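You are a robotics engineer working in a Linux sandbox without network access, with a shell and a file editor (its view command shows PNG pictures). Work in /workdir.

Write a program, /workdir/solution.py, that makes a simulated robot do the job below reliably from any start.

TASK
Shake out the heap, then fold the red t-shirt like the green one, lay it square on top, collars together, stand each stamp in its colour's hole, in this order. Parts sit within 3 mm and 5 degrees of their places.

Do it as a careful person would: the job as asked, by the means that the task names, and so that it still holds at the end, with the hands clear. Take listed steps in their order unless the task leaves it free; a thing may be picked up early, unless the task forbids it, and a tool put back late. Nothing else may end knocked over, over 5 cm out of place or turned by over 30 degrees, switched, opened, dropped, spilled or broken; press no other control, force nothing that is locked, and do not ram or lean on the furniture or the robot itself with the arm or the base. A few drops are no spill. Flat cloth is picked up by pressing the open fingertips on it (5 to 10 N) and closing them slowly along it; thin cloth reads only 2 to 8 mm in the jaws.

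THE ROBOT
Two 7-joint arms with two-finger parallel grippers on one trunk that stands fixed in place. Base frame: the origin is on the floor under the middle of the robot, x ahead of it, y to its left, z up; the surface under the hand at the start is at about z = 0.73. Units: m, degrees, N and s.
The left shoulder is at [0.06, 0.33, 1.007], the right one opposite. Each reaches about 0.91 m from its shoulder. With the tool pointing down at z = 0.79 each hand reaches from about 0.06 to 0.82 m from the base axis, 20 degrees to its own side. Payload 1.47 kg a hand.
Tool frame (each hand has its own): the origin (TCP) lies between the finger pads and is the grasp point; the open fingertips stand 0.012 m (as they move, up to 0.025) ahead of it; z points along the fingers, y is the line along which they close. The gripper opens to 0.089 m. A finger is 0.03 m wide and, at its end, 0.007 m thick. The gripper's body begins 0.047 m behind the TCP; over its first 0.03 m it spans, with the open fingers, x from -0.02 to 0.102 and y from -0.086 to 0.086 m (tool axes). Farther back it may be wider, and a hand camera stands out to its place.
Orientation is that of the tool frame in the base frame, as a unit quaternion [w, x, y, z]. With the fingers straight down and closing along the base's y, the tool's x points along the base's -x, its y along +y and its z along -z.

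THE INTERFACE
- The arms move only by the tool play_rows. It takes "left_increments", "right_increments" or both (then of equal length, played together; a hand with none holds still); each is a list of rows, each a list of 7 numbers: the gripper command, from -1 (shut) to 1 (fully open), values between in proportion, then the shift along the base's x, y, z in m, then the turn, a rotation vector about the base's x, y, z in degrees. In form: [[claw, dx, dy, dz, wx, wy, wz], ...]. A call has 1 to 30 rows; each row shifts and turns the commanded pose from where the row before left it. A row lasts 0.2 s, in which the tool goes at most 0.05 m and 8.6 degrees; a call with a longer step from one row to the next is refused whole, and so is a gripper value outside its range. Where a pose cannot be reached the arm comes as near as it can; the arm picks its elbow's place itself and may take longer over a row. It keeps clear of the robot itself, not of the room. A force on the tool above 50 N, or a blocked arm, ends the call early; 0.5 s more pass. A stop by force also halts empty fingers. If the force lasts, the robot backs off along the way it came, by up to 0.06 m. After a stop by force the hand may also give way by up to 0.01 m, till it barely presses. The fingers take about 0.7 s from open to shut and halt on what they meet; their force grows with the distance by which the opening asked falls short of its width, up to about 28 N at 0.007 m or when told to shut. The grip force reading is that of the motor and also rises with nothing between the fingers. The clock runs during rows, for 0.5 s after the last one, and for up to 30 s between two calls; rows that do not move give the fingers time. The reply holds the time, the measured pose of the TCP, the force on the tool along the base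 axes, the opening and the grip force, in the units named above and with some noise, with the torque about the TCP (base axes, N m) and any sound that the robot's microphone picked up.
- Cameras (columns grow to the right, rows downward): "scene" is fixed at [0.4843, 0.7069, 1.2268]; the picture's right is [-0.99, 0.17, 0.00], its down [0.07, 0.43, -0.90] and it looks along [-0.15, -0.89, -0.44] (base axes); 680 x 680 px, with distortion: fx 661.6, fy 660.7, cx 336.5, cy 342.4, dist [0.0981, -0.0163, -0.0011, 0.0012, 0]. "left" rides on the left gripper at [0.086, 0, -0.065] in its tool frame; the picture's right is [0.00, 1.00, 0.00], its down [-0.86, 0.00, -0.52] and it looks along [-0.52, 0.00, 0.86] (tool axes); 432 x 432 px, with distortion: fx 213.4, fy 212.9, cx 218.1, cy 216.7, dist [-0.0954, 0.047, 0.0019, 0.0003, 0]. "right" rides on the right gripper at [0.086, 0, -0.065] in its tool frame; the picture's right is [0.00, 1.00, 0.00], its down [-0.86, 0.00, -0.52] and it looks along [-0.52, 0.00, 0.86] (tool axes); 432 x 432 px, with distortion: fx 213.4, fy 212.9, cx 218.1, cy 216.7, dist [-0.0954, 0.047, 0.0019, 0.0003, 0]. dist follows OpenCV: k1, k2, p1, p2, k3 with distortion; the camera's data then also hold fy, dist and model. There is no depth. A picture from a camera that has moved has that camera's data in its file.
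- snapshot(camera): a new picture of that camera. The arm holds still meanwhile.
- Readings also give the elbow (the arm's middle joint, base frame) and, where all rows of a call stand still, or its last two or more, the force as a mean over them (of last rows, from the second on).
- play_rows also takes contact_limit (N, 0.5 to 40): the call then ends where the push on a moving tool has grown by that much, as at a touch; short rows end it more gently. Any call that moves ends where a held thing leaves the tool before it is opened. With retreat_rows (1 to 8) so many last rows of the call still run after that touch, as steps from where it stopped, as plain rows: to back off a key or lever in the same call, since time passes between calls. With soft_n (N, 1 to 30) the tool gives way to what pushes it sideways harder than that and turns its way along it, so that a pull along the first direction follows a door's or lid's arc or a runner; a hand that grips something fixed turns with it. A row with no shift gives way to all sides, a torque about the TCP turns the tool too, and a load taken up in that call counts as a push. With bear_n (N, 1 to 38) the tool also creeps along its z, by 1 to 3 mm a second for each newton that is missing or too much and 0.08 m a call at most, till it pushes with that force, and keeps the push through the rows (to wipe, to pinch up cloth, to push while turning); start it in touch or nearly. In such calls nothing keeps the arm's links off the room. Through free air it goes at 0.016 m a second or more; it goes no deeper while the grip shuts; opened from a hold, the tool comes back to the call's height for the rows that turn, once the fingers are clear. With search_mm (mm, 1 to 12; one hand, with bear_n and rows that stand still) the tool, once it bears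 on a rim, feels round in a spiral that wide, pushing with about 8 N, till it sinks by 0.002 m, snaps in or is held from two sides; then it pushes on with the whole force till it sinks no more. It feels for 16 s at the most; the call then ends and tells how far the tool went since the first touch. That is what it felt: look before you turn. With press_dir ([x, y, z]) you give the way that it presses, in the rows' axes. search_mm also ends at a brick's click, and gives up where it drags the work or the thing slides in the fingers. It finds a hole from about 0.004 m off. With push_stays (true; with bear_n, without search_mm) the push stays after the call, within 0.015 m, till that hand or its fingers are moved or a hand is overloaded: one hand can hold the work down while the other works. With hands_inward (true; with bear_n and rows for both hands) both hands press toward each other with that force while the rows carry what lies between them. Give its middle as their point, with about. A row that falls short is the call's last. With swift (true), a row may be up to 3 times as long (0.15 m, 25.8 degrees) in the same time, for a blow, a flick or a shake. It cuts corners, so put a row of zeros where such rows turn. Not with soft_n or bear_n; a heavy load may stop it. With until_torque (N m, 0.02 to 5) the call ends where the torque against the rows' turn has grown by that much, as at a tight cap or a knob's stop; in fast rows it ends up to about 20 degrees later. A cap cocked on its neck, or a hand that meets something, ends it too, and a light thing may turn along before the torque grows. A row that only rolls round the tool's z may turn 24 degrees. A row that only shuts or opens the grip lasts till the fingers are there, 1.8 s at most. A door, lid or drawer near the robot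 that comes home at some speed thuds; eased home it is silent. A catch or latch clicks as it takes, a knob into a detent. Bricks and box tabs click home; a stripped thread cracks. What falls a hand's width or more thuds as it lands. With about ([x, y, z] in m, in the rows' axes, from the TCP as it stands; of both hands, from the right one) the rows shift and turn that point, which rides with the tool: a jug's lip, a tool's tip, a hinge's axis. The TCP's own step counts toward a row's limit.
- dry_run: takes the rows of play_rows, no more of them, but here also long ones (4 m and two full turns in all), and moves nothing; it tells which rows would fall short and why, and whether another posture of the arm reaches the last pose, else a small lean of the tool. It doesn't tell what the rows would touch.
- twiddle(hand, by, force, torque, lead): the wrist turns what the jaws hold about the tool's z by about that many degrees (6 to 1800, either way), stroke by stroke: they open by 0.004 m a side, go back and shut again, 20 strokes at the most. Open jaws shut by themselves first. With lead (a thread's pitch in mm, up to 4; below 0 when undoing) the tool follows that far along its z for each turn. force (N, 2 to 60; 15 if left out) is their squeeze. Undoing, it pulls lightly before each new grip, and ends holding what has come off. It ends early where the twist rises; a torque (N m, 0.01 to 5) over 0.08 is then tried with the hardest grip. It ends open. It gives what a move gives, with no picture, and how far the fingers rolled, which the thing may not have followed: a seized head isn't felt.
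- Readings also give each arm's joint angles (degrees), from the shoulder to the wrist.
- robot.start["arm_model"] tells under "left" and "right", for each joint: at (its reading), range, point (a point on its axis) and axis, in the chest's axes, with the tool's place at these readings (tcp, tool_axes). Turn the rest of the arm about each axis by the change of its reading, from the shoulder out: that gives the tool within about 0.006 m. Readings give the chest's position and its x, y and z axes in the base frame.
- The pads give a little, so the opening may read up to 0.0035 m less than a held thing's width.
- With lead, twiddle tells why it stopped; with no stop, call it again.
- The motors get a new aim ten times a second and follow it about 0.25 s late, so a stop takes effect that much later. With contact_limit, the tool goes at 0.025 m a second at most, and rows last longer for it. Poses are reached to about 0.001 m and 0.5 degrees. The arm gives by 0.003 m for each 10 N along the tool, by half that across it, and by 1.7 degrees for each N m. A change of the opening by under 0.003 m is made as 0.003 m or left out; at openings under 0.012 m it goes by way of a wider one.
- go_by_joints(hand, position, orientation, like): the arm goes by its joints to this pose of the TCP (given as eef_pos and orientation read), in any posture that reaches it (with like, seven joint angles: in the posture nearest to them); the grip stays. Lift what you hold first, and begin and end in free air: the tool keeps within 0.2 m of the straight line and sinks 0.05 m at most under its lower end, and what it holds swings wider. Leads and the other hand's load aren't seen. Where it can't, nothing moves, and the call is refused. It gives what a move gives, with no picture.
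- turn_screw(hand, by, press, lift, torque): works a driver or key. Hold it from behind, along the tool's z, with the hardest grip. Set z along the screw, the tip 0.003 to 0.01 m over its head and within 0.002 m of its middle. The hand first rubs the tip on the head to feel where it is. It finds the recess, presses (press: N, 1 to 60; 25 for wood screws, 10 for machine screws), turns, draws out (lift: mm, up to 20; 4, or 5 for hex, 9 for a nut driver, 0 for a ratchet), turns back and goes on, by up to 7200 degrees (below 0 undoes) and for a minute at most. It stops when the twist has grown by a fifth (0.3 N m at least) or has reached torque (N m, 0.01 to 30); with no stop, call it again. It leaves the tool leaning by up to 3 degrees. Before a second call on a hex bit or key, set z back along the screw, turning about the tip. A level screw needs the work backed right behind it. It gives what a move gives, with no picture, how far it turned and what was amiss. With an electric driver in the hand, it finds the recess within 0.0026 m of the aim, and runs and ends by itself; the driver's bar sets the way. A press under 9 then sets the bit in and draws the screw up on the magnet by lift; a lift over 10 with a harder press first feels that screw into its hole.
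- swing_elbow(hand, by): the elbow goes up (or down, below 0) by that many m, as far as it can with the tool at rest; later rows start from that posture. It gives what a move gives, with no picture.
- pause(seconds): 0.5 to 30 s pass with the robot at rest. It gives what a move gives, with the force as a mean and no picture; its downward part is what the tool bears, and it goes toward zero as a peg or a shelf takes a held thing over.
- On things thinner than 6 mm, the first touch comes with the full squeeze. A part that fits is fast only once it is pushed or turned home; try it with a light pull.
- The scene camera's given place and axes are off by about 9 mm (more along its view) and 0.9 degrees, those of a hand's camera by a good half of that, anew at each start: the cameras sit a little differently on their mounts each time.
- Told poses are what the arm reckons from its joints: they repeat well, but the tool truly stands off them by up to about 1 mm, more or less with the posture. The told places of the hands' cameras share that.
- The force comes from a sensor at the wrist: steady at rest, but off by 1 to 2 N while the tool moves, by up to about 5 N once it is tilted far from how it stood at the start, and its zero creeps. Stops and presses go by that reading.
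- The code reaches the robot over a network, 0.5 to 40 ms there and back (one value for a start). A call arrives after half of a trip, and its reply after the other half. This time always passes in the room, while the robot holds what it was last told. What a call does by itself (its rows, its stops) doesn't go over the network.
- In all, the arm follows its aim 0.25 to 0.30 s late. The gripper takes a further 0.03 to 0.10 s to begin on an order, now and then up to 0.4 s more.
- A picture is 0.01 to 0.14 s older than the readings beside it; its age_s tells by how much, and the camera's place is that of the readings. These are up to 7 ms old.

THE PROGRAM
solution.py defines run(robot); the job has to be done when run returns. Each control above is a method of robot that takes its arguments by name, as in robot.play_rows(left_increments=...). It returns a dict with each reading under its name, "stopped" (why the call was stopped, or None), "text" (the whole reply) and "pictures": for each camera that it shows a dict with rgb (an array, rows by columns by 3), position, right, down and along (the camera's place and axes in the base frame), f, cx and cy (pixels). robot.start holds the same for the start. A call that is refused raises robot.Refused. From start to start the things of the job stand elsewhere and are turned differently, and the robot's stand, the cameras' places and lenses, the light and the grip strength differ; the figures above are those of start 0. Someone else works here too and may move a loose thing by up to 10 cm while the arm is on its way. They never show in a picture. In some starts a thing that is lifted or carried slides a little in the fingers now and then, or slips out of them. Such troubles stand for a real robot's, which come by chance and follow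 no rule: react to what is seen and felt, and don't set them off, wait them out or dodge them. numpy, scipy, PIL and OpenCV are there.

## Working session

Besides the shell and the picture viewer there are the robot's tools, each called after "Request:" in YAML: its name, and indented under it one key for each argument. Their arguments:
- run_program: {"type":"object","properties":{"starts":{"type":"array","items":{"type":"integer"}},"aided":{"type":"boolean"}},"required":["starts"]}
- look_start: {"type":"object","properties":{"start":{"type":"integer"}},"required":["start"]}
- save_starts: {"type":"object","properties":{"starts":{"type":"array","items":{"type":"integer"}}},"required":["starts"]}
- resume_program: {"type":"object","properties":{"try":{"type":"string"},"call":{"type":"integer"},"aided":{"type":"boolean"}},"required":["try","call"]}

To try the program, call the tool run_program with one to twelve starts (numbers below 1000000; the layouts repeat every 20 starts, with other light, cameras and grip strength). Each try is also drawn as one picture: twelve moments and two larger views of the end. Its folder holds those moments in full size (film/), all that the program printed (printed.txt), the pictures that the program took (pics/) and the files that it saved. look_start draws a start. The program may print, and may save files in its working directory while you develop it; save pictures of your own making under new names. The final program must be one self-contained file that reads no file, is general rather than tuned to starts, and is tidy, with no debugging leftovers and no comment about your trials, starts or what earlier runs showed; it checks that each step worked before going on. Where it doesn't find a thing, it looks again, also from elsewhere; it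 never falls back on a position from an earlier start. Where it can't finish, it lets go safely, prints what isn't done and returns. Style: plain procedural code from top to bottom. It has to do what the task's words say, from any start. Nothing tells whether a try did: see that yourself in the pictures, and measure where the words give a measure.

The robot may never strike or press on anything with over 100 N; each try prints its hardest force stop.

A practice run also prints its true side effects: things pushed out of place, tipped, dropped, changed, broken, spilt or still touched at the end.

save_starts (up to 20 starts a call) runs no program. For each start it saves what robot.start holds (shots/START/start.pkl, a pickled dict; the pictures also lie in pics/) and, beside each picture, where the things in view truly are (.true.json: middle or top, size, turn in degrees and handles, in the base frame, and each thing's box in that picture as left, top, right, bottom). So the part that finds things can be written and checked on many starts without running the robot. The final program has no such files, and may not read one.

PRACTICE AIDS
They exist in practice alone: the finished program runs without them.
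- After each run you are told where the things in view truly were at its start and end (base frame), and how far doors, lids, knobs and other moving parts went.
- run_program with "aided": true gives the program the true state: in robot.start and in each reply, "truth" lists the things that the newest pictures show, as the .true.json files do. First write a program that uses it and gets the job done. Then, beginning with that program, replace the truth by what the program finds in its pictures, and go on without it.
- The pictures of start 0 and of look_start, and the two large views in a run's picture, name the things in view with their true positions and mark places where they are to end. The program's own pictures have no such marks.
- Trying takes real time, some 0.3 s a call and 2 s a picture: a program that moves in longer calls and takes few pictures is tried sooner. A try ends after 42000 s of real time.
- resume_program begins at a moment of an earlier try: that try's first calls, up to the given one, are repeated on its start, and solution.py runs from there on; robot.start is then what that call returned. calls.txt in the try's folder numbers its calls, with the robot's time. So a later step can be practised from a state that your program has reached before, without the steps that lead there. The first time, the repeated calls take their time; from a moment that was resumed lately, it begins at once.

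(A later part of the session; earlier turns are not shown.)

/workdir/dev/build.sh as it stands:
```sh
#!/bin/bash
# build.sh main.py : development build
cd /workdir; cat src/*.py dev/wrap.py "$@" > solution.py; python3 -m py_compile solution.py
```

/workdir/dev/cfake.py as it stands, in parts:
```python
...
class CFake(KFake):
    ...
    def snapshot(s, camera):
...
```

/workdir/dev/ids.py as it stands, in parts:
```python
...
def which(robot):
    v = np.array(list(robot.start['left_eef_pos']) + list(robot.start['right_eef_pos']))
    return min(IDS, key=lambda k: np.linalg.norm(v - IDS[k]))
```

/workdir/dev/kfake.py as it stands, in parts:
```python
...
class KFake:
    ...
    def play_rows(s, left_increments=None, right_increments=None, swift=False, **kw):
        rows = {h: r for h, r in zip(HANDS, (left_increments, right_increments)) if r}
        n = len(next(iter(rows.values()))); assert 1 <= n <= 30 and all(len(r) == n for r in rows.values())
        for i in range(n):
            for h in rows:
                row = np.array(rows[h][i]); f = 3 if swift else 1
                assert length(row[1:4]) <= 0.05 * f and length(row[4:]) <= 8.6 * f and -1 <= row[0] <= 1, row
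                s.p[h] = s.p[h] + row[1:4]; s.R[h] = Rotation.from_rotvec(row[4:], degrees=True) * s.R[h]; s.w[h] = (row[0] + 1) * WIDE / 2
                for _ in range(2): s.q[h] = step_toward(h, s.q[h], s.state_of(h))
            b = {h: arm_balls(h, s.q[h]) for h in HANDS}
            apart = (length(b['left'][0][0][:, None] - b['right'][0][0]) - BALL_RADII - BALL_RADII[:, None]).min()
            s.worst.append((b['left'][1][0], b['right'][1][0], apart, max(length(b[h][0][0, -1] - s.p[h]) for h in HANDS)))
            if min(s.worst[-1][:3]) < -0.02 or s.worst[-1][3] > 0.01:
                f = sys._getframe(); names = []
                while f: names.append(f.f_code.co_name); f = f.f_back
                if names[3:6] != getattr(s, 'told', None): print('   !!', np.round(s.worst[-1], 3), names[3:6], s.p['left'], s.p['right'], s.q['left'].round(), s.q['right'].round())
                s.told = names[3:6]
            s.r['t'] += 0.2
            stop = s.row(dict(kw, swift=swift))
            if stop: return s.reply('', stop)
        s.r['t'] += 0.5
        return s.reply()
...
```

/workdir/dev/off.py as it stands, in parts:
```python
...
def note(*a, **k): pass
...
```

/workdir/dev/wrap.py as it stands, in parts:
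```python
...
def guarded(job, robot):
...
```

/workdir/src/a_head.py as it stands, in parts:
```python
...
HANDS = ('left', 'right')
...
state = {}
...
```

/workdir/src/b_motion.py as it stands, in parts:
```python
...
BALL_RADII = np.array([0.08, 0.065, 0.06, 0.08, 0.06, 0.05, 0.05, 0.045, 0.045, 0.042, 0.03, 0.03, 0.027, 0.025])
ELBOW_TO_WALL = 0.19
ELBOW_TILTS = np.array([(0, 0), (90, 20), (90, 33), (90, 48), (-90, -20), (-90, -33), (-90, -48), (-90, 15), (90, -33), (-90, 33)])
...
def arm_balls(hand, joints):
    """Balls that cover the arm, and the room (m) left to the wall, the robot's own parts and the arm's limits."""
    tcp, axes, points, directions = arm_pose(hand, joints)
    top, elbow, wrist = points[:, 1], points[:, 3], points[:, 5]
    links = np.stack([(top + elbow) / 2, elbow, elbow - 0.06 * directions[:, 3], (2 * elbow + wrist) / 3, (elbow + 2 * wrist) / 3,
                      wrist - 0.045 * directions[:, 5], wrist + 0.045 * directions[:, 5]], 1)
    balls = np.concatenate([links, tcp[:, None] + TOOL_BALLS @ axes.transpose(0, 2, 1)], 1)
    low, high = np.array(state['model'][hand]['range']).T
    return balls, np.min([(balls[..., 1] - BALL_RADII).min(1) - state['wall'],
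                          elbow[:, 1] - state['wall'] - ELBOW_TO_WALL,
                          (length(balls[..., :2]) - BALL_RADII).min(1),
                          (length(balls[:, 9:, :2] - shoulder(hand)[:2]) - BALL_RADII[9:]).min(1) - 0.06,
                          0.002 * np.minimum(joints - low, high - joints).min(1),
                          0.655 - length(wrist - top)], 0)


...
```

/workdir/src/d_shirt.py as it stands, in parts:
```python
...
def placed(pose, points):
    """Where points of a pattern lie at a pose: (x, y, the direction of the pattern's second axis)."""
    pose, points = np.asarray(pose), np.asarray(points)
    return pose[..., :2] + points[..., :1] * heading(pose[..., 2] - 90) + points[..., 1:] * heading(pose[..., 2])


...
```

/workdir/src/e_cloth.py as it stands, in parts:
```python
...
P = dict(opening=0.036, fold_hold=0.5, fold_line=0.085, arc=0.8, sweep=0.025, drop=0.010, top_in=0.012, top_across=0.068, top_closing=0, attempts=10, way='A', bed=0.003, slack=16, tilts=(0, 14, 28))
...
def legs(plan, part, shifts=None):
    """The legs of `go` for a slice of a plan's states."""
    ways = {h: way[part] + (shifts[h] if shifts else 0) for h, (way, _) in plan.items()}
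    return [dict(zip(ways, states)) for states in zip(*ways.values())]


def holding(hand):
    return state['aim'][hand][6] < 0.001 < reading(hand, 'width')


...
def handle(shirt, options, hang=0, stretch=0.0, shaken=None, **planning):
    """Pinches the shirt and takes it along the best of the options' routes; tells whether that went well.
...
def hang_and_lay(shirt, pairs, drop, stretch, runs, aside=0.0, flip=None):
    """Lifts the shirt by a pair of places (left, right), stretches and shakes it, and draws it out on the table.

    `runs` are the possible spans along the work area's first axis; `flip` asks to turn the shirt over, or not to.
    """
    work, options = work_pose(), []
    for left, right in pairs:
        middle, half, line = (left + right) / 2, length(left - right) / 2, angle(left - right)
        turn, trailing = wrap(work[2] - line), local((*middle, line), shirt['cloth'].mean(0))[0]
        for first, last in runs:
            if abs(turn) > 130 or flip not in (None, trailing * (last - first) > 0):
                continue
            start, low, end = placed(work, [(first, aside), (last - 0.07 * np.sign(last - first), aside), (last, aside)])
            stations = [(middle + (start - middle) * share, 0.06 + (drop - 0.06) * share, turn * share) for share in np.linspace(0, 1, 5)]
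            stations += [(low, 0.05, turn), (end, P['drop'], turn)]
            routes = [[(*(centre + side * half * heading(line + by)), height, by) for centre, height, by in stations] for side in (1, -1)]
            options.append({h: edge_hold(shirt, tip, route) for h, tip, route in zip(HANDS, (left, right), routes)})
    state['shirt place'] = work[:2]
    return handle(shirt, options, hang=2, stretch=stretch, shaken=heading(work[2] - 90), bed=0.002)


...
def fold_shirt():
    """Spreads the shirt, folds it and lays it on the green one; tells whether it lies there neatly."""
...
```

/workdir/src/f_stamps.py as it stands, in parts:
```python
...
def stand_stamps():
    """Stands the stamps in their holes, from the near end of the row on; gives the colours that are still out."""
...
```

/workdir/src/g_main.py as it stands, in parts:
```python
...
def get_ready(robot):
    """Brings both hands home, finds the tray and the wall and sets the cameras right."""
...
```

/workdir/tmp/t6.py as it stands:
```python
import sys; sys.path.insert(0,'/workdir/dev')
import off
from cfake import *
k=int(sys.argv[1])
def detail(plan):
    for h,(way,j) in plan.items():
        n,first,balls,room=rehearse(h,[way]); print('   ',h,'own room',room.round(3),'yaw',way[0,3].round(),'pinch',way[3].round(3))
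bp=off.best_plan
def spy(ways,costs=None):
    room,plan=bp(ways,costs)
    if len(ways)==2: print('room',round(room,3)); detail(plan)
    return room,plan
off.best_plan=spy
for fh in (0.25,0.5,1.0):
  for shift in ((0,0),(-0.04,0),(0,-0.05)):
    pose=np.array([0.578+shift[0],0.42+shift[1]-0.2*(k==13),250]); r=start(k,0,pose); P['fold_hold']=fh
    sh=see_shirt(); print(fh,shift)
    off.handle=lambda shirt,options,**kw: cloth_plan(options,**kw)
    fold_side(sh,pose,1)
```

```bash
cd /workdir; python3 - <<'E'
s=open('src/b_motion.py').read()
s=s.replace("ELBOW_TO_WALL = 0.19","ELBOW_TO_WALL = 0.15").replace("elbow[:, 1] - state['wall'] - ELBOW_TO_WALL,","0.5 * (elbow[:, 1] - state['wall'] - ELBOW_TO_WALL),")
open('src/b_motion.py','w').write(s)
E
export OMP_NUM_THREADS=1; python3 tmp/t6.py 0 | grep -v left
(P="dict(way='F',fold_hold=1.0)" timeout 550 python3 dev/cfake.py 0 1 > tmp/o1 2>&1 &
P="dict(way='A',fold_hold=0.5)" timeout 550 python3 dev/cfake.py 13 2 > tmp/o2 2>&1; wait); cat tmp/o1 tmp/o2 | cut -c1-240
```

```text
0.25 (0, 0)
room 0.005
    right own room [ 0.005 -0.012 -0.045 -0.092 -0.011 -0.027 -0.035 -0.031 -0.072 -0.072] yaw -56.0 pinch [  0.315   0.154   0.755 -56.069   0.     -0.      0.036]
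0.25 (-0.04, 0)
room 0.005
    right own room [ 0.005 -0.043 -0.059 -0.092 -0.043 -0.059 -0.068 -0.035 -0.072 -0.072] yaw -56.0 pinch [  0.276   0.153   0.755 -56.069   0.     -0.      0.036]
0.25 (0, -0.05)
room 0.005
    right own room [ 0.005 -0.015 -0.045 -0.092 -0.015 -0.035 -0.047 -0.034 -0.073 -0.073] yaw -56.0 pinch [  0.315   0.104   0.755 -56.069   0.     -0.      0.036]
0.5 (0, 0)
room 0.005
    right own room [ 0.005 -0.02  -0.045 -0.092 -0.02  -0.033 -0.039 -0.031 -0.071 -0.071] yaw -56.0 pinch [  0.297   0.182   0.755 -56.069   0.     -0.      0.036]
0.5 (-0.04, 0)
room 0.005
    right own room [ 0.005 -0.053 -0.067 -0.092 -0.053 -0.067 -0.073 -0.035 -0.072 -0.072] yaw -56.0 pinch [  0.258   0.181   0.755 -56.069   0.     -0.      0.036]
0.5 (0, -0.05)
room 0.005
    right own room [ 0.005 -0.027 -0.045 -0.092 -0.027 -0.045 -0.055 -0.034 -0.072 -0.073] yaw -56.0 pinch [  0.299   0.13    0.755 -56.069   0.     -0.      0.036]
1.0 (0, 0)
room 0.005
    right own room [ 0.005 -0.032 -0.045 -0.092 -0.032 -0.042 -0.045 -0.032 -0.077 -0.071] yaw -104.0 pinch [   0.263    0.227    0.755 -104.289   -0.      -0.       0.036]
1.0 (-0.04, 0)
room 0.005
    right own room [ 0.005 -0.065 -0.074 -0.092 -0.065 -0.074 -0.074 -0.035 -0.072 -0.072] yaw -104.0 pinch [   0.224    0.226    0.755 -104.289   -0.      -0.       0.036]
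1.0 (0, -0.05)
room 0.005
    right own room [ 0.005 -0.05  -0.065 -0.092 -0.05  -0.065 -0.071 -0.035 -0.072 -0.072] yaw -104.0 pinch [   0.263    0.177    0.755 -104.289   -0.      -0.       0.036]
SHIRT 0  area 0.0282 print 0 [  0.2966   0.3239 332.    ] misfit 0.1414 0.264 hem 0.0332 0.1844 shoulder 0.052 0.2287 cuffs [] ahead -0.0339
option 0.0485 0.089
option 0.0205 0.0683
STEP rope True
SHIRT 1 rope area 0.0163 print 521 [ 0.2702  0.3767 59.    ] misfit 0.14 0.2777 hem 0.0626 0.2673 shoulder 0.1094 0.2064 cuffs [] ahead -0.2367
option 0.0497 0.0881
STEP rope True
SHIRT 2 rope area 0.0311 print 5 [  0.5661   0.2497 101.    ] misfit 0.2634 0.1328 hem 0.2141 0.0084 shoulder 0.1824 0.0705 cuffs [] ahead -0.0564
option 0.0085 0.0951
stretched 0.3912
STEP diagonal True
SHIRT 3 diagonal area 0.0402 print 726 [ 0.5068  0.0257 31.    ] misfit 0.2632 0.1591 hem 0.1477 0.0507 shoulder 0.2269 0.0699 cuffs [] ahead 0.1935
option 0.0478 0.0888
option 0.0494 0.0896
STEP rope True
SHIRT 4 rope area 0.0122 print 0 [  0.6564   0.415  125.    ] misfit 0.2732 0.1529 hem 0.2509 0.1002 shoulder 0.2073 0.1295 cuffs [] ahead -0.0888
option 0.0492 0.0883
STEP rope True
SHIRT 5 rope area 0.0126 print 71 [  0.5514   0.2956 146.    ] misfit 0.1775 0.2862 hem 0.1496 0.213 shoulder 0.1258 0.229 cuffs [] ahead -0.1769
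option 0.004 0.0616
stretched 0.2578
STEP diagonal True
SHIRT 6 diagonal area 0.0188 print 159 [  0.7259   0.146  153.    ] misfit 0.1803 0.2555 hem 0.0843 0.1742 shoulder 0.1286 0.2464 cuffs [] ahead 0.0338
option 0.0502 0.0895
option 0.0478 0.0882
STEP rope True
SHIRT 7 rope area 0.0396 print 36 [  0.6912   0.5202 206.    ] misfit 0.2058 0.2531 hem 0.1762 0.2531 shoulder 0.0859 0.0011 cuffs [] ahead -0.0672
option 0.0512 0.0882
STEP rope True
SHIRT 8 rope area 0.0301 print 652 [  0.3753   0.6068 313.    ] misfit 0.1608 0.256 hem 0.1608 0.1567 shoulder 0.0221 0.2195 cuffs [] ahead -0.0766
option 0.0105 0.0973
stretched 0.3911
STEP diagonal True
SHIRT 9 diagonal area 0.0718 print 1466 [ 0.492   0.1913 26.    ] misfit 0.1787 0.1143 hem 0.0099 0.0193 shoulder 0.1671 0.0807 cuffs [] ahead 0.1359
option -0.05 0.0118
option 0.0089 0.0561
stretched 0.3616
STEP corner True
cloth s 89 robot s 351 real 23 worst [ 0.0131 -0.0157  0.0127] 0.002150851156457438
SHIRT 0  area 0.0299 print 0 [  0.5853  -0.2022 114.    ] misfit 0.2594 0.0993 hem 0.2073 0.0703 shoulder 0.1966 0.0667 cuffs [] ahead 0.0119
option 0.051 0.0881
option 0.0256 0.0689
STEP rope True
SHIRT 1 rope area 0.0139 print 0 [ 0.3263  0.2991 26.    ] misfit 0.2544 0.1579 hem 0.2066 0.1384 shoulder 0.2034 0.1085 cuffs [] ahead -0.125
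option 0.0504 0.0891
STEP rope True
SHIRT 2 rope area 0.033 print 229 [  0.3441   0.5504 283.    ] misfit 0.2677 0.1181 hem 0.2066 0.0117 shoulder 0.1899 0.0857 cuffs [] ahead -0.2243
option 0.0336 0.1189
stretched 0.3685
STEP diagonal True
SHIRT 3 diagonal area 0.0599 print 0 [  0.8475   0.1177 196.    ] misfit 0.1381 0.2169 hem 0.1315 0.2169 shoulder 0.0297 0.0021 cuffs [] ahead 0.126
option 0.0522 0.1319
stretched 0.3331
STEP corner True
SHIRT 4 corner area 0.0873 print 1619 [ 0.5722 -0.171  64.    ] misfit 0.1199 0.1222 hem 0.027 0.026 shoulder 0.0464 0.0883 cuffs [] ahead 0.1488
option 0.0233 0.0481
option 0.0484 0.088
STEP rope True
SHIRT 5 rope area 0.0392 print 5 [  0.6468   0.4851 235.    ] misfit 0.124 0.2106 hem 0.0008 0.2106 shoulder 0.1121 0.108 cuffs [] ahead -0.0782
option 0.0513 0.0892
STEP rope True
SHIRT 6 rope area 0.0315 print 0 [  0.3355   0.5491 283.    ] misfit 0.2364 0.1463 hem 0.2364 0.0216 shoulder 0.1453 0.0981 cuffs [] ahead -0.2319
option 0.0353 0.1253
stretched 0.3601
STEP diagonal True
SHIRT 7 diagonal area 0.0419 print 387 [ 0.5021 -0.1069 75.    ] misfit 0.0976 0.2145 hem 0.0263 0.2145 shoulder 0.0327 0.1745 cuffs [] ahead 0.0227
option 0.0428 0.0827
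option 0.0513 0.0898
STEP rope True
SHIRT 8 rope area 0.0401 print 0 [  0.4768   0.5578 232.    ] misfit 0.2728 0.1185 hem 0.1362 0.1139 shoulder 0.221 0.0006 cuffs [] ahead -0.2729
option 0.0487 0.0903
STEP rope True
SHIRT 9 rope area 0.0279 print 0 [  0.6229   0.5136 251.    ] misfit 0.1213 0.2425 hem 0.0037 0.2425 shoulder 0.0683 0.163 cuffs [] ahead -0.0551
option 0.0524 0.1348
stretched 0.3972
STEP diagonal True
cloth s 89 robot s 359 real 22 worst [0.0332 0.032  0.0784] 0.0005794262744797152
```

```bash
cd /workdir; sed -i 's/if min(s.worst\[-1\]\[:3\]) < -0.02/if min(s.worst[-1][:3]) < -0.003/' dev/kfake.py; export OMP_NUM_THREADS=1
(P="dict(way='F',fold_hold=1.0)" timeout 550 python3 dev/cfake.py 0 1 > tmp/o1 2>&1 &
P="dict(way='A',fold_hold=0.5)" timeout 550 python3 dev/cfake.py 3 2 > tmp/o2 2>&1; wait); cat tmp/o1 tmp/o2 | grep -A1 -E '!!|cloth s' | cut -c1-300
```

```text
   !! [ 0.101 -0.016  0.072  0.   ] ['shake', 'handle', 'hang_and_lay'] [0.2995 0.4865 1.084 ] [0.2117 0.244  1.0856] [[-16. -38. -11. 130.  -7.  88. -67.]] [[-52. -39.  99.  77.  41.  86.  30.]]
STEP diagonal True
--
cloth s 89 robot s 351 real 22 worst [ 0.0131 -0.0157  0.0127] 0.002150851156457438
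SHIRT 0  area 0.0298 print 0 [  0.5836  -0.0021 114.    ] misfit 0.2591 0.0989 hem 0.206 0.0712 shoulder 0.1951 0.0663 cuffs [] ahead 0.0103
--
   !! [0.13  0.024 0.21  0.038] ['shake', 'handle', 'hang_and_lay'] [0.7433 0.3079 1.1956] [0.64   0.007  1.1962] [[-5.  3.  7. 95.  3. 37. 25.]] [[ 16.  11.  17.  83.  -8.  48. 101.]]
STEP hem True
--
   !! [ 0.039 -0.008  0.355  0.   ] ['go_home', 'let_go', 'handle'] [0.3777 0.436  0.9892] [ 0.3674 -0.0622  1.    ] [[-147.   39.  138.  138.  -26.   75. -156.]] [[ 53. -13. -11. 125.  -3.  68.  69.]]
STEP side True
--
   !! [0.137 0.024 0.198 0.049] ['shake', 'handle', 'hang_and_lay'] [0.7482 0.3176 1.1562] [0.6323 0.0045 1.1568] [[-3.  4.  4. 97.  2. 39. 23.]] [[ 11.  14.  24.  81. -10.  55.  61.]]
STEP side True
--
cloth s 70 robot s 343 real 24 worst [ 0.0151 -0.0119  0.0044] 0.04936620174018892
```

```bash
cd /workdir; python3 - <<'E'
s=open('src/b_motion.py').read()
s=s.replace("ELBOW_TO_WALL = 0.15","ELBOW_TO_WALL = 0.16")
open('src/b_motion.py','w').write(s)
s=open('src/e_cloth.py').read()
old=s[s.index("            start, low, end = placed(work"):s.index("            routes = [[")]
new='''            high, start, low, end = placed(work, np.c_[(0.5 * first, first, last - 0.07 * np.sign(last - first), last), [aside] * 4])
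            stations = [(middle + (high - middle) * share, 0.06 + (drop - 0.06) * share, turn * share) for share in np.linspace(0, 1, 5)]
            stations += [(start, drop - 0.02, turn), (low, 0.05, turn), (end, P['drop'], turn)]
'''
s=s.replace(old,new).replace("return handle(shirt, options, hang=2, stretch=stretch","return handle(shirt, options, hang=3, stretch=stretch")
open('src/e_cloth.py','w').write(s)
E
cat > dev/film.py <<'E'
def peek(tag, *cameras):
    for camera in cameras or ('scene',):
        note('PEEK', tag)
        state['robot'].snapshot(camera=camera)
_let_go, _go, _shake, _by, _see, _pile, _fold = let_go, go, shake, by_its_end, see_shirt, see_pile, fold_side
def let_go(onward):
    peek('held')
    _let_go(onward)
def shake(hands, direction):
    done = _shake(hands, direction)
    peek('hang')
    return done
def go(*legs, **options):
    if state.get('film') and len(legs) > 4 and all(holding(h) for h in HANDS):
        cuts = [0] + [c for c in state['film'] if c < len(legs)] + [len(legs)]
        for a, b in zip(cuts, cuts[1:]):
            if not _go(*legs[a:b], **options):
                return False
            if b < len(legs):
                peek('way', 'scene', 'left')
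        return True
    return _go(*legs, **options)
def by_its_end(shirt, pose, stations, bed):
    state['film'] = FILM.get(len(stations))
    done = _by(shirt, pose, stations, bed)
    state['film'] = None
    return done
def truth():
    t = state['robot'].truth.get('red t-shirt')
    note('TRUE', t and {k: v for k, v in t.items() if k not in ('name', 'box')})
def see_shirt():
    shirt = _see()
    note('SEEN', 'shirt'); truth()
    return shirt
def see_pile(tint):
    pile = _pile(tint)
    note('SEEN', tint); truth()
    return pile
E
cat > dev/m_full.py <<'E'
FILM = {12: (7, 9), 7: (3,), 10: (7,)}
LANES = [0, 1, 2, 3, 4, 5, 6, 7, 8, 9, 10, 13]
def job(robot):
    i = LANES.index(which(robot))
    P.update(way='AF'[i % 2], fold_hold=0.5 if i % 3 == 2 else 1.0, top_closing=45 * (i in (4, 5, 9, 10)), attempts=9)
    note('P', P)
    if get_ready(robot):
        print('shirt', fold_shirt())
        print('missing', stand_stamps())
def run(robot):
    guarded(job, robot)
E
dev/build.sh dev/ids.py dev/film.py dev/m_full.py
export OMP_NUM_THREADS=1
(P="dict(way='F',fold_hold=0.5,top_closing=45)" timeout 550 python3 dev/cfake.py 0 1 0.578 0.42 250 > tmp/o1 2>&1 &
P="dict(way='A',fold_hold=1.0,top_closing=45)" timeout 550 python3 dev/cfake.py 3 2 0.578 0.42 250 > tmp/o2 2>&1; wait); cat tmp/o1 tmp/o2 | cut -c1-300
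(P="dict(way='F',fold_hold=1.0)" timeout 550 python3 dev/cfake.py 0 1 0.578 0.42 250 > tmp/o1 2>&1 &
P="dict(way='A',fold_hold=1.0)" timeout 550 python3 dev/cfake.py 3 2  > tmp/o2 2>&1; wait); cat tmp/o1 tmp/o2 | cut -c1-300
```

```text
SHIRT 0  area 0.1402 print 35 [  0.5789   0.4199 250.    ] misfit 0.0149 0.0121 hem 0.0015 0.0014 shoulder 0.0027 0.0009 cuffs [1, -1] ahead 0.0005
option -0.0002 0.0861
FOLDED 1 True (array([   0.5792,    0.2002, -111.0375]), array([0.3247, 0.4174]))
option 0.0309 0.1192
FOLDED -1 True (array([   0.5076,    0.2282, -110.7256]), array([0.1683, 0.4173]))
PILE (array([ 0.3675, -0.268 ,  0.    ]), array([0.176, 0.218]))
option 0.0007 0.0715
FOLDED 0 True (array([  0.4853,   0.1692, 250.4975]), array([0.1685, 0.2069]))
option 0.014 0.0715
LAID True (array([ 0.3511, -0.271 , -1.5482]), array([0.2105, 0.1865]))
cloth s 19 robot s 125 real 10 worst [0.0502 0.0004 0.0006] 0.0006855489211458779
SHIRT 0  area 0.1402 print 34 [  0.5769   0.4199 250.    ] misfit 0.0149 0.0136 hem 0.0009 0.0011 shoulder 0.001 0.0009 cuffs [1, -1] ahead -0.0014
option -0.0002 0.0838
FOLDED 1 True (array([   0.5794,    0.2007, -110.9929]), array([0.3245, 0.4176]))
option 0.0298 0.1111
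FOLDED -1 True (array([  0.5085,   0.2271, 250.4976]), array([0.1683, 0.4181]))
PILE (array([ 0.3675, -0.268 ,  0.    ]), array([0.176, 0.218]))
option 0.0242 0.0746
LAID True None
cloth s 17 robot s 115 real 9 worst [0.0364 0.0004 0.0244] 0.0006810193590695169
SHIRT 0  area 0.1402 print 35 [  0.5789   0.4199 250.    ] misfit 0.0149 0.0121 hem 0.0015 0.0014 shoulder 0.0027 0.0009 cuffs [1, -1] ahead 0.0005
option -0.0002 0.0838
FOLDED 1 True (array([   0.5799,    0.2015, -110.9735]), array([0.3241, 0.4179]))
option 0.0319 0.1132
FOLDED -1 True (array([   0.508 ,    0.2281, -110.3892]), array([0.1683, 0.4181]))
PILE (array([ 0.3675, -0.268 ,  0.    ]), array([0.176, 0.218]))
option 0.0099 0.0519
FOLDED 0 True (array([  0.4872,   0.17  , 250.2011]), array([0.1687, 0.2064]))
option 0.0248 0.0793
LAID True (array([ 0.3446, -0.2685,  4.1446]), array([0.2365, 0.1987]))
cloth s 21 robot s 127 real 9 worst [0.0242 0.0004 0.0313] 0.0023899177526289666
SHIRT 0  area 0.0298 print 0 [  0.5836  -0.0021 114.    ] misfit 0.2591 0.0989 hem 0.206 0.0712 shoulder 0.1951 0.0663 cuffs [] ahead 0.0103
option 0.0486 0.0866
option 0.0491 0.0892
STEP rope True
SHIRT 1 rope area 0.037 print 0 [  0.5449   0.5144 210.    ] misfit 0.2358 0.173 hem 0.0978 0.0554 shoulder 0.2158 0.0596 cuffs [] ahead -0.1924
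option 0.0435 0.0888
STEP rope True
SHIRT 2 rope area 0.042 print 0 [ 0.5522  0.1754 99.    ] misfit 0.2207 0.1265 hem 0.1859 0.0477 shoulder 0.1177 0.0338 cuffs [] ahead -0.0379
option 0.0013 0.0872
stretched 0.3918
STEP diagonal True
SHIRT 3 diagonal area 0.0841 print 44 [  0.4067   0.3241 347.    ] misfit 0.1387 0.1238 hem 0.0288 0.0578 shoulder 0.1066 0.0794 cuffs [1] ahead 0.07
option -0.05 0.0089
option 0.0149 0.0849
stretched 0.3192
   !! [ 0.131  0.055 -0.031  0.   ] ['handle', 'hang_and_lay', 'spread_shirt'] [0.318  0.4695 1.194 ] [0.2084 0.1718 1.1954] [[-82. -38.  29. 105.  18. 108. -32.]] [[-48. -21. 102.  71.  23.  96. 112.]]
STEP corner True
SHIRT 4 corner area 0.0902 print 1490 [  0.6625   0.2989 274.    ] misfit 0.1065 0.1453 hem 0.0113 0.01 shoulder 0.0625 0.1243 cuffs [1] ahead 0.2017
option -0.0598 -0.0223
option 0.0111 0.0583
stretched 0.343
   !! [0.138 0.057 0.265 0.022] ['go_home', 'let_go', 'handle'] [0.5191 0.3782 1.052 ] [ 0.5611 -0.2224  1.068 ] [[-89. -23.  69. 112.  25.  77.  36.]] [[-98. -26.  93.  94.  27.  84.  67.]]
STEP hem True
SHIRT 5 hem area 0.0687 print 160 [  0.6906   0.3271 248.    ] misfit 0.1579 0.0887 hem 0.1263 0.0022 shoulder 0.0817 0.0026 cuffs [] ahead 0.1303
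option 0.0306 0.0593
option 0.0493 0.0908
STEP rope True
SHIRT 6 rope area 0.0378 print 415 [  0.3171   0.5019 292.    ] misfit 0.2277 0.1207 hem 0.2277 0.0014 shoulder 0.1315 0.0803 cuffs [] ahead -0.1398
option 0.0488 0.0884
STEP rope True
SHIRT 7 rope area 0.0317 print 0 [ 0.3035  0.2846 66.    ] misfit 0.1008 0.2624 hem 0.0025 0.2307 shoulder 0.0659 0.1643 cuffs [] ahead -0.198
option -0.0002 0.0857
stretched 0.4058
STEP diagonal True
SHIRT 8 diagonal area 0.0904 print 626 [  0.4239   0.3685 338.    ] misfit 0.1367 0.151 hem 0.0031 0.0012 shoulder 0.0761 0.0994 cuffs [1] ahead 0.0723
option 0.0141 0.1002
stretched 0.3147
STEP hem True
SHIRT 9 hem area 0.1219 print 1586 [  0.7737   0.136  160.    ] misfit 0.0637 0.0212 hem 0.0016 0.003 shoulder 0.0544 0.0137 cuffs [-1] ahead 0.0807
option -0.0499 -0.0442
STEP side False
cloth s 81 robot s 321 real 25 worst [ 0.0193 -0.0002 -0.0307] 0.02190486197346767
```

Request:
run_program:
  starts: [0,1,2,3,4,5,6,7,8,9,10,13]
  aided: true

```text
start 0: the program ran to its end; ended at 489 s after 274 calls; force stops 0; side effects: none; picture: runs/011_start0/film.png
truly, at the start (base frame, m): red t-shirt middle [0.429, 0.168, 0.758], its own corners (two of the hem, then the upper outer ends) [[0.465, 0.223, 0.732], [0.373, 0.222, 0.732], [0.338, 0.201, 0.731], [0.52, 0.186, 0.731]], the middle of its top edge [0.379, 0.08, 0.732], 20% lying open; red peg stamp middle [0.68, -0.219, 0.758], turned -70.0 degrees; orange peg stamp middle [0.627, -0.098, 0.758], turned -68.0 degrees; yellow peg stamp middle [0.665, -0.285, 0.758], turned -101.0 degrees; green peg stamp middle [0.601, -0.187, 0.758], turned -107.0 degrees; blue peg stamp middle [0.586, -0.362, 0.758], turned -116.0 degrees; purple peg stamp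 middle [0.552, -0.259, 0.758], turned -94.0 degrees; folded green t-shirt middle [0.367, -0.268, 0.744], turned -91.0 degrees; gift tray middle [0.367, -0.245, 0.742], turned -90.0 degrees
truly, at the end (base frame, m): red t-shirt middle [0.469, 0.253, 0.734], its own corners (two of the hem, then the upper outer ends) [[0.208, 0.176, 0.732], [0.308, 0.473, 0.737], [0.627, 0.422, 0.731], [0.524, 0.051, 0.731]], the middle of its top edge [0.653, 0.183, 0.735], 95% lying open; red peg stamp middle [0.482, -0.123, 0.762], turned -80.0 degrees; orange peg stamp middle [0.435, -0.124, 0.762], turned -82.0 degrees; yellow peg stamp middle [0.389, -0.124, 0.762], turned -146.0 degrees; green peg stamp middle [0.343, -0.124, 0.762], turned -47.0 degrees; blue peg stamp middle [0.297, -0.124, 0.762], turned -174.0 degrees; purple peg stamp middle [0.251, -0.125, 0.762], turned -58.0 degrees; folded green t-shirt middle [0.367, -0.265, 0.744], turned -91.0 degrees; gift tray middle [0.367, -0.242, 0.742], turned -90.0 degrees
shirt False
missing []

start 1: the program ran to its end; ended at 983 s after 566 calls; force stops 0; side effects: red tee is still touched; picture: runs/011_start1/film.png
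truly, at the start (base frame, m): red t-shirt middle [0.419, 0.15, 0.758], its own corners (two of the hem, then the upper outer ends) [[0.406, 0.085, 0.732], [0.491, 0.122, 0.732], [0.515, 0.154, 0.731], [0.341, 0.099, 0.731]], the middle of its top edge [0.431, 0.251, 0.732], 20% lying open; red peg stamp middle [0.674, -0.138, 0.758], turned -116.0 degrees; orange peg stamp middle [0.596, -0.18, 0.758], turned -115.0 degrees; yellow peg stamp middle [0.611, -0.41, 0.758], turned -53.0 degrees; green peg stamp middle [0.647, -0.181, 0.758], turned -102.0 degrees; blue peg stamp middle [0.67, -0.327, 0.758], turned -118.0 degrees; purple peg stamp middle [0.574, -0.279, 0.758], turned -124.0 degrees; folded green t-shirt middle [0.367, -0.268, 0.744], turned -91.0 degrees; gift tray middle [0.367, -0.245, 0.742], turned -90.0 degrees
truly, at the end (base frame, m): red t-shirt middle [0.347, 0.237, 0.734], its own corners (two of the hem, then the upper outer ends) [[0.291, 0.516, 0.738], [0.576, 0.367, 0.739], [0.501, 0.03, 0.732], [0.283, 0.178, 0.746]], the middle of its top edge [0.246, 0.071, 0.732], 86% lying open; red peg stamp middle [0.477, -0.126, 0.762], turned -115.0 degrees; orange peg stamp middle [0.432, -0.125, 0.762], turned -26.0 degrees; yellow peg stamp middle [0.412, 0.028, 0.761], turned -143.0 degrees; green peg stamp middle [0.34, -0.127, 0.762], turned -131.0 degrees; blue peg stamp middle [0.294, -0.127, 0.762], turned -177.0 degrees; purple peg stamp middle [0.247, -0.128, 0.762], turned -168.0 degrees; folded green t-shirt middle [0.365, -0.267, 0.744], turned -91.0 degrees; gift tray middle [0.364, -0.243, 0.742], turned -89.0 degrees
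shirt False
missing ['yellow']

start 2: the program ran to its end; ended at 573 s after 301 calls; force stops 0; side effects: none; picture: runs/011_start2/film.png
truly, at the start (base frame, m): red t-shirt middle [0.431, 0.154, 0.758], its own corners (two of the hem, then the upper outer ends) [[0.489, 0.124, 0.732], [0.478, 0.215, 0.732], [0.454, 0.248, 0.731], [0.458, 0.065, 0.731]], the middle of its top edge [0.337, 0.194, 0.732], 20% lying open; red peg stamp middle [0.644, -0.242, 0.758], turned -57.0 degrees; orange peg stamp middle [0.686, -0.157, 0.758], turned -102.0 degrees; yellow peg stamp middle [0.659, -0.292, 0.758], turned -124.0 degrees; green peg stamp middle [0.598, -0.227, 0.758], turned -54.0 degrees; blue peg stamp middle [0.578, -0.345, 0.758], turned -60.0 degrees; purple peg stamp middle [0.608, -0.128, 0.758], turned -67.0 degrees; folded green t-shirt middle [0.367, -0.268, 0.744], turned -91.0 degrees; gift tray middle [0.367, -0.245, 0.742], turned -90.0 degrees
truly, at the end (base frame, m): red t-shirt middle [0.566, 0.242, 0.734], its own corners (two of the hem, then the upper outer ends) [[0.787, 0.239, 0.747], [0.72, 0.02, 0.742], [0.409, 0.143, 0.731], [0.517, 0.462, 0.747]], the middle of its top edge [0.383, 0.318, 0.732], 91% lying open; red peg stamp middle [0.47, -0.126, 0.762], turned -73.0 degrees; orange peg stamp middle [0.423, -0.125, 0.762], turned -117.0 degrees; yellow peg stamp middle [0.377, -0.124, 0.762], turned -65.0 degrees; green peg stamp middle [0.331, -0.124, 0.762], turned -11.0 degrees; blue peg stamp middle [0.285, -0.124, 0.762], turned -32.0 degrees; purple peg stamp middle [0.24, -0.122, 0.762], turned -22.0 degrees; folded green t-shirt middle [0.353, -0.264, 0.744], turned -92.0 degrees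; gift tray middle [0.353, -0.241, 0.742], turned -91.0 degrees
shirt False
missing []

start 3: the program ran to its end; ended at 622 s after 330 calls; force stops 0; side effects: none; picture: runs/011_start3/film.png
truly, at the start (base frame, m): red t-shirt middle [0.426, 0.15, 0.758], its own corners (two of the hem, then the upper outer ends) [[0.455, 0.091, 0.732], [0.5, 0.171, 0.732], [0.5, 0.211, 0.731], [0.394, 0.062, 0.731]], the middle of its top edge [0.375, 0.238, 0.732], 20% lying open; red peg stamp middle [0.61, -0.211, 0.758], turned -121.0 degrees; orange peg stamp middle [0.632, -0.151, 0.758], turned -101.0 degrees; yellow peg stamp middle [0.666, -0.366, 0.758], turned -96.0 degrees; green peg stamp middle [0.634, -0.105, 0.758], turned -56.0 degrees; blue peg stamp middle [0.66, -0.218, 0.758], turned -57.0 degrees; purple peg stamp middle [0.549, -0.267, 0.758], turned -120.0 degrees; folded green t-shirt middle [0.367, -0.268, 0.744], turned -91.0 degrees; gift tray middle [0.367, -0.245, 0.742], turned -90.0 degrees
truly, at the end (base frame, m): red t-shirt middle [0.386, 0.241, 0.734], its own corners (two of the hem, then the upper outer ends) [[0.327, 0.508, 0.739], [0.591, 0.393, 0.742], [0.577, 0.053, 0.736], [0.253, 0.175, 0.731]], the middle of its top edge [0.316, 0.057, 0.732], 90% lying open; red peg stamp middle [0.48, -0.126, 0.762], turned -136.0 degrees; orange peg stamp middle [0.433, -0.127, 0.762], turned -116.0 degrees; yellow peg stamp middle [0.388, -0.127, 0.762], turned -156.0 degrees; green peg stamp middle [0.343, -0.128, 0.762], turned 16.0 degrees; blue peg stamp middle [0.295, -0.128, 0.762], turned -11.0 degrees; purple peg stamp middle [0.25, -0.128, 0.762], turned -90.0 degrees; folded green t-shirt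 middle [0.366, -0.268, 0.744], turned -91.0 degrees; gift tray middle [0.366, -0.245, 0.742], turned -90.0 degrees
shirt False
missing []

start 4: the program ran to its end; ended at 604 s after 325 calls; force stops 0; side effects: none; picture: runs/011_start4/film.png
truly, at the start (base frame, m): red t-shirt middle [0.432, 0.164, 0.758], its own corners (two of the hem, then the upper outer ends) [[0.492, 0.191, 0.732], [0.413, 0.238, 0.732], [0.373, 0.239, 0.731], [0.519, 0.129, 0.731]], the middle of its top edge [0.343, 0.115, 0.732], 20% lying open; red peg stamp middle [0.636, -0.302, 0.758], turned -106.0 degrees; orange peg stamp middle [0.608, -0.185, 0.758], turned -75.0 degrees; yellow peg stamp middle [0.623, -0.356, 0.758], turned -76.0 degrees; green peg stamp middle [0.58, -0.127, 0.758], turned -65.0 degrees; blue peg stamp middle [0.579, -0.309, 0.758], turned -61.0 degrees; purple peg stamp middle [0.684, -0.109, 0.758], turned -106.0 degrees; folded green t-shirt middle [0.367, -0.268, 0.744], turned -91.0 degrees; gift tray middle [0.367, -0.245, 0.742], turned -90.0 degrees
truly, at the end (base frame, m): red t-shirt middle [0.445, 0.271, 0.735], its own corners (two of the hem, then the upper outer ends) [[0.192, 0.228, 0.754], [0.28, 0.414, 0.731], [0.602, 0.334, 0.732], [0.507, 0.076, 0.747]], the middle of its top edge [0.625, 0.188, 0.732], 86% lying open; red peg stamp middle [0.482, -0.13, 0.762], turned -122.0 degrees; orange peg stamp middle [0.436, -0.13, 0.762], turned -90.0 degrees; yellow peg stamp middle [0.39, -0.13, 0.762], turned -136.0 degrees; green peg stamp middle [0.343, -0.129, 0.762], turned -96.0 degrees; blue peg stamp middle [0.298, -0.129, 0.762], turned -33.0 degrees; purple peg stamp middle [0.251, -0.129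, 0.762], turned 178.0 degrees; folded green t-shirt middle [0.367, -0.269, 0.744], turned -91.0 degrees; gift tray middle [0.367, -0.246, 0.742], turned -90.0 degrees
shirt False
missing []

start 5: the program ran to its end; ended at 607 s after 319 calls; force stops 0; side effects: none; picture: runs/011_start5/film.png
truly, at the start (base frame, m): red t-shirt middle [0.438, 0.165, 0.757], its own corners (two of the hem, then the upper outer ends) [[0.446, 0.172, 0.731], [0.389, 0.158, 0.731], [0.35, 0.149, 0.732], [0.527, 0.186, 0.731]], the middle of its top edge [0.338, 0.204, 0.733], 24% lying open; red peg stamp middle [0.622, -0.308, 0.758], turned -60.0 degrees; orange peg stamp middle [0.607, -0.135, 0.758], turned -109.0 degrees; yellow peg stamp middle [0.672, -0.285, 0.758], turned -65.0 degrees; green peg stamp middle [0.663, -0.197, 0.758], turned -120.0 degrees; blue peg stamp middle [0.659, -0.378, 0.758], turned -113.0 degrees; purple peg stamp middle [0.618, -0.256, 0.758], turned -79.0 degrees; folded green t-shirt middle [0.367, -0.268, 0.744], turned -91.0 degrees; gift tray middle [0.367, -0.245, 0.742], turned -90.0 degrees
truly, at the end (base frame, m): red t-shirt middle [0.486, 0.246, 0.734], its own corners (two of the hem, then the upper outer ends) [[0.415, 0.489, 0.732], [0.695, 0.406, 0.74], [0.556, 0.123, 0.731], [0.233, 0.228, 0.733]], the middle of its top edge [0.427, 0.062, 0.732], 91% lying open; red peg stamp middle [0.483, -0.13, 0.762], turned -76.0 degrees; orange peg stamp middle [0.437, -0.129, 0.762], turned -124.0 degrees; yellow peg stamp middle [0.39, -0.129, 0.762], turned -96.0 degrees; green peg stamp middle [0.345, -0.129, 0.762], turned -165.0 degrees; blue peg stamp middle [0.298, -0.129, 0.762], turned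 -173.0 degrees; purple peg stamp middle [0.253, -0.129, 0.762], turned -139.0 degrees; folded green t-shirt middle [0.368, -0.269, 0.744], turned -91.0 degrees; gift tray middle [0.367, -0.246, 0.742], turned -90.0 degrees
shirt False
missing []

start 6: the program ran to its end; ended at 600 s after 328 calls; force stops 0; side effects: none; picture: runs/011_start6/film.png
truly, at the start (base frame, m): red t-shirt middle [0.413, 0.166, 0.758], its own corners (two of the hem, then the upper outer ends) [[0.356, 0.199, 0.732], [0.364, 0.107, 0.732], [0.387, 0.074, 0.731], [0.39, 0.256, 0.731]], the middle of its top edge [0.505, 0.122, 0.732], 20% lying open; red peg stamp middle [0.667, -0.193, 0.758], turned -106.0 degrees; orange peg stamp middle [0.581, -0.105, 0.758], turned -109.0 degrees; yellow peg stamp middle [0.623, -0.354, 0.758], turned -78.0 degrees; green peg stamp middle [0.642, -0.127, 0.758], turned -74.0 degrees; blue peg stamp middle [0.581, -0.297, 0.758], turned -112.0 degrees; purple peg stamp middle [0.543, -0.234, 0.758], turned -88.0 degrees; folded green t-shirt middle [0.367, -0.268, 0.744], turned -91.0 degrees; gift tray middle [0.367, -0.245, 0.742], turned -90.0 degrees
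truly, at the end (base frame, m): red t-shirt middle [0.482, 0.24, 0.734], its own corners (two of the hem, then the upper outer ends) [[0.407, 0.495, 0.738], [0.703, 0.393, 0.732], [0.627, 0.113, 0.731], [0.223, 0.228, 0.737]], the middle of its top edge [0.419, 0.055, 0.732], 93% lying open; red peg stamp middle [0.479, -0.126, 0.762], turned -121.0 degrees; orange peg stamp middle [0.433, -0.126, 0.762], turned -109.0 degrees; yellow peg stamp middle [0.387, -0.126, 0.762], turned -138.0 degrees; green peg stamp middle [0.34, -0.126, 0.762], turned -103.0 degrees; blue peg stamp middle [0.295, -0.127, 0.762], turned -81.0 degrees; purple peg stamp middle [0.249, -0.127, 0.762], turned -132.0 degrees; folded green t-shirt middle [0.365, -0.267, 0.744], turned -91.0 degrees; gift tray middle [0.365, -0.244, 0.742], turned -90.0 degrees
shirt False
missing []

start 7: the program ran to its end; ended at 631 s after 332 calls; force stops 0; side effects: none; picture: runs/011_start7/film.png
truly, at the start (base frame, m): red t-shirt middle [0.431, 0.166, 0.758], its own corners (two of the hem, then the upper outer ends) [[0.484, 0.204, 0.732], [0.398, 0.235, 0.732], [0.358, 0.228, 0.731], [0.523, 0.15, 0.731]], the middle of its top edge [0.353, 0.1, 0.732], 21% lying open; red peg stamp middle [0.677, -0.247, 0.758], turned -53.0 degrees; orange peg stamp middle [0.597, -0.192, 0.758], turned -81.0 degrees; yellow peg stamp middle [0.675, -0.404, 0.758], turned -92.0 degrees; green peg stamp middle [0.639, -0.139, 0.758], turned -73.0 degrees; blue peg stamp middle [0.599, -0.241, 0.758], turned -107.0 degrees; purple peg stamp middle [0.552, -0.252, 0.758], turned -68.0 degrees; folded green t-shirt middle [0.367, -0.268, 0.744], turned -91.0 degrees; gift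 tray middle [0.367, -0.245, 0.742], turned -90.0 degrees
truly, at the end (base frame, m): red t-shirt middle [0.386, 0.237, 0.734], its own corners (two of the hem, then the upper outer ends) [[0.327, 0.495, 0.732], [0.592, 0.401, 0.736], [0.568, 0.077, 0.742], [0.238, 0.165, 0.731]], the middle of its top edge [0.312, 0.058, 0.732], 91% lying open; red peg stamp middle [0.473, -0.126, 0.762], turned -67.0 degrees; orange peg stamp middle [0.426, -0.127, 0.762], turned -95.0 degrees; yellow peg stamp middle [0.38, -0.128, 0.762], turned -150.0 degrees; green peg stamp middle [0.335, -0.13, 0.762], turned -11.0 degrees; blue peg stamp middle [0.289, -0.13, 0.762], turned -166.0 degrees; purple peg stamp middle [0.243, -0.131, 0.762], turned -113.0 degrees; folded green t-shirt middle [0.361, -0.269, 0.744], turned -90.0 degrees; gift tray middle [0.36, -0.245, 0.742], turned -89.0 degrees
shirt False
missing []

start 8: the program ran to its end; ended at 1071 s after 599 calls; force stops 0; side effects: none; picture: runs/011_start8/film.png
truly, at the start (base frame, m): red t-shirt middle [0.416, 0.151, 0.758], its own corners (two of the hem, then the upper outer ends) [[0.384, 0.094, 0.732], [0.475, 0.103, 0.732], [0.509, 0.126, 0.731], [0.326, 0.127, 0.731]], the middle of its top edge [0.459, 0.244, 0.732], 20% lying open; red peg stamp middle [0.597, -0.263, 0.758], turned -87.0 degrees; orange peg stamp middle [0.609, -0.105, 0.758], turned -119.0 degrees; yellow peg stamp middle [0.623, -0.386, 0.758], turned -82.0 degrees; green peg stamp middle [0.667, -0.226, 0.758], turned -109.0 degrees; blue peg stamp middle [0.558, -0.274, 0.758], turned -92.0 degrees; purple peg stamp middle [0.567, -0.17, 0.758], turned -63.0 degrees; folded green t-shirt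 middle [0.367, -0.268, 0.744], turned -91.0 degrees; gift tray middle [0.367, -0.245, 0.742], turned -90.0 degrees
truly, at the end (base frame, m): red t-shirt middle [0.378, 0.247, 0.734], its own corners (two of the hem, then the upper outer ends) [[0.303, 0.518, 0.732], [0.57, 0.408, 0.739], [0.563, 0.055, 0.735], [0.258, 0.181, 0.731]], the middle of its top edge [0.303, 0.063, 0.732], 91% lying open; red peg stamp middle [0.479, -0.125, 0.762], turned -101.0 degrees; orange peg stamp middle [0.432, -0.125, 0.762], turned -90.0 degrees; yellow peg stamp middle [0.386, -0.126, 0.762], turned -142.0 degrees; green peg stamp middle [0.408, 0.034, 0.814], turned -83.0 degrees; blue peg stamp middle [0.409, 0.034, 0.758], turned -79.0 degrees; purple peg stamp middle [0.247, -0.126, 0.762], turned -13.0 degrees; folded green t-shirt middle [0.365, -0.266, 0.744], turned -91.0 degrees; gift tray middle [0.364, -0.242, 0.742], turned -89.0 degrees
shirt False
missing ['blue', 'green']

start 9: the program ran to its end; ended at 726 s after 405 calls; force stops 0; side effects: none; picture: runs/011_start9/film.png
truly, at the start (base frame, m): red t-shirt middle [0.429, 0.168, 0.758], its own corners (two of the hem, then the upper outer ends) [[0.464, 0.223, 0.732], [0.373, 0.221, 0.732], [0.338, 0.2, 0.731], [0.52, 0.187, 0.731]], the middle of its top edge [0.38, 0.079, 0.732], 20% lying open; red peg stamp middle [0.649, -0.256, 0.758], turned -62.0 degrees; orange peg stamp middle [0.613, -0.182, 0.758], turned -95.0 degrees; yellow peg stamp middle [0.549, -0.263, 0.758], turned -68.0 degrees; green peg stamp middle [0.602, -0.138, 0.758], turned -70.0 degrees; blue peg stamp middle [0.659, -0.38, 0.758], turned -50.0 degrees; purple peg stamp middle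 [0.561, -0.19, 0.758], turned -109.0 degrees; folded green t-shirt middle [0.367, -0.268, 0.744], turned -91.0 degrees; gift tray middle [0.367, -0.245, 0.742], turned -90.0 degrees
truly, at the end (base frame, m): red t-shirt middle [0.466, 0.255, 0.734], its own corners (two of the hem, then the upper outer ends) [[0.196, 0.196, 0.732], [0.323, 0.479, 0.737], [0.603, 0.368, 0.737], [0.467, 0.016, 0.734]], the middle of its top edge [0.649, 0.183, 0.732], 94% lying open; red peg stamp middle [0.482, -0.127, 0.762], turned -84.0 degrees; orange peg stamp middle [0.434, -0.128, 0.762], turned -6.0 degrees; yellow peg stamp middle [0.388, -0.128, 0.762], turned -99.0 degrees; green peg stamp middle [0.343, -0.128, 0.762], turned -100.0 degrees; blue peg stamp middle [0.298, -0.128, 0.762], turned 34.0 degrees; purple peg stamp middle [0.25, -0.128, 0.762], turned -154.0 degrees; folded green t-shirt middle [0.367, -0.268, 0.744], turned -91.0 degrees; gift tray middle [0.366, -0.245, 0.742], turned -90.0 degrees
shirt False
missing []

start 10: the program ran to its end; ended at 902 s after 515 calls; force stops 0; side effects: none; picture: runs/011_start10/film.png
truly, at the start (base frame, m): red t-shirt middle [0.414, 0.167, 0.758], its own corners (two of the hem, then the upper outer ends) [[0.358, 0.202, 0.732], [0.361, 0.111, 0.732], [0.382, 0.076, 0.731], [0.395, 0.258, 0.731]], the middle of its top edge [0.503, 0.118, 0.732], 20% lying open; red peg stamp middle [0.613, -0.223, 0.758], turned -87.0 degrees; orange peg stamp middle [0.685, -0.152, 0.758], turned -106.0 degrees; yellow peg stamp middle [0.673, -0.377, 0.758], turned -90.0 degrees; green peg stamp middle [0.63, -0.156, 0.758], turned -74.0 degrees; blue peg stamp middle [0.55, -0.313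, 0.758], turned -58.0 degrees; purple peg stamp middle [0.571, -0.189, 0.758], turned -102.0 degrees; folded green t-shirt middle [0.367, -0.268, 0.744], turned -91.0 degrees; gift tray middle [0.367, -0.245, 0.742], turned -90.0 degrees
truly, at the end (base frame, m): red t-shirt middle [0.47, 0.241, 0.735], its own corners (two of the hem, then the upper outer ends) [[0.233, 0.168, 0.732], [0.299, 0.447, 0.737], [0.604, 0.377, 0.731], [0.494, 0.076, 0.731]], the middle of its top edge [0.66, 0.179, 0.732], 90% lying open; red peg stamp middle [0.476, -0.126, 0.762], turned -72.0 degrees; orange peg stamp middle [0.43, -0.127, 0.762], turned 129.0 degrees; yellow peg stamp middle [0.384, -0.127, 0.762], turned -149.0 degrees; green peg stamp middle [0.338, -0.127, 0.762], turned -101.0 degrees; blue peg stamp middle [0.292, -0.127, 0.762], turned -102.0 degrees; purple peg stamp middle [0.246, -0.127, 0.762], turned 112.0 degrees; folded green t-shirt middle [0.363, -0.267, 0.744], turned -91.0 degrees; gift tray middle [0.362, -0.244, 0.742], turned -90.0 degrees
shirt False
missing []

start 13: the program ran to its end; ended at 645 s after 347 calls; force stops 0; side effects: none; picture: runs/011_start13/film.png
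truly, at the start (base frame, m): red t-shirt middle [0.438, -0.047, 0.757], its own corners (two of the hem, then the upper outer ends) [[0.448, -0.047, 0.731], [0.396, -0.02, 0.731], [0.361, -0.001, 0.732], [0.519, -0.09, 0.731]], the middle of its top edge [0.388, 0.048, 0.733], 25% lying open; red peg stamp middle [0.674, -0.532, 0.758], turned -102.0 degrees; orange peg stamp middle [0.596, -0.331, 0.758], turned -73.0 degrees; yellow peg stamp middle [0.571, -0.586, 0.758], turned -121.0 degrees; green peg stamp middle [0.662, -0.432, 0.758], turned -88.0 degrees; blue peg stamp middle [0.549, -0.486, 0.758], turned -53.0 degrees; purple peg stamp middle [0.597, -0.478, 0.758], turned -76.0 degrees; folded green t-shirt middle [0.368, -0.468, 0.744], turned -91.0 degrees; gift tray middle [0.367, -0.445, 0.742], turned -90.0 degrees
truly, at the end (base frame, m): red t-shirt middle [0.46, 0.049, 0.737], its own corners (two of the hem, then the upper outer ends) [[0.214, 0.014, 0.739], [0.296, 0.232, 0.732], [0.579, 0.138, 0.731], [0.537, -0.108, 0.743]], the middle of its top edge [0.643, -0.004, 0.739], 81% lying open; red peg stamp middle [0.483, -0.329, 0.762], turned -102.0 degrees; orange peg stamp middle [0.437, -0.328, 0.762], turned -73.0 degrees; yellow peg stamp middle [0.391, -0.329, 0.762], turned 178.0 degrees; green peg stamp middle [0.345, -0.327, 0.762], turned -88.0 degrees; blue peg stamp middle [0.3, -0.328, 0.762], turned -53.0 degrees; purple peg stamp middle [0.254, -0.328, 0.762], turned -76.0 degrees; gift tray middle [0.368, -0.445, 0.742], turned -90.0 degrees
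shirt False
missing []
```

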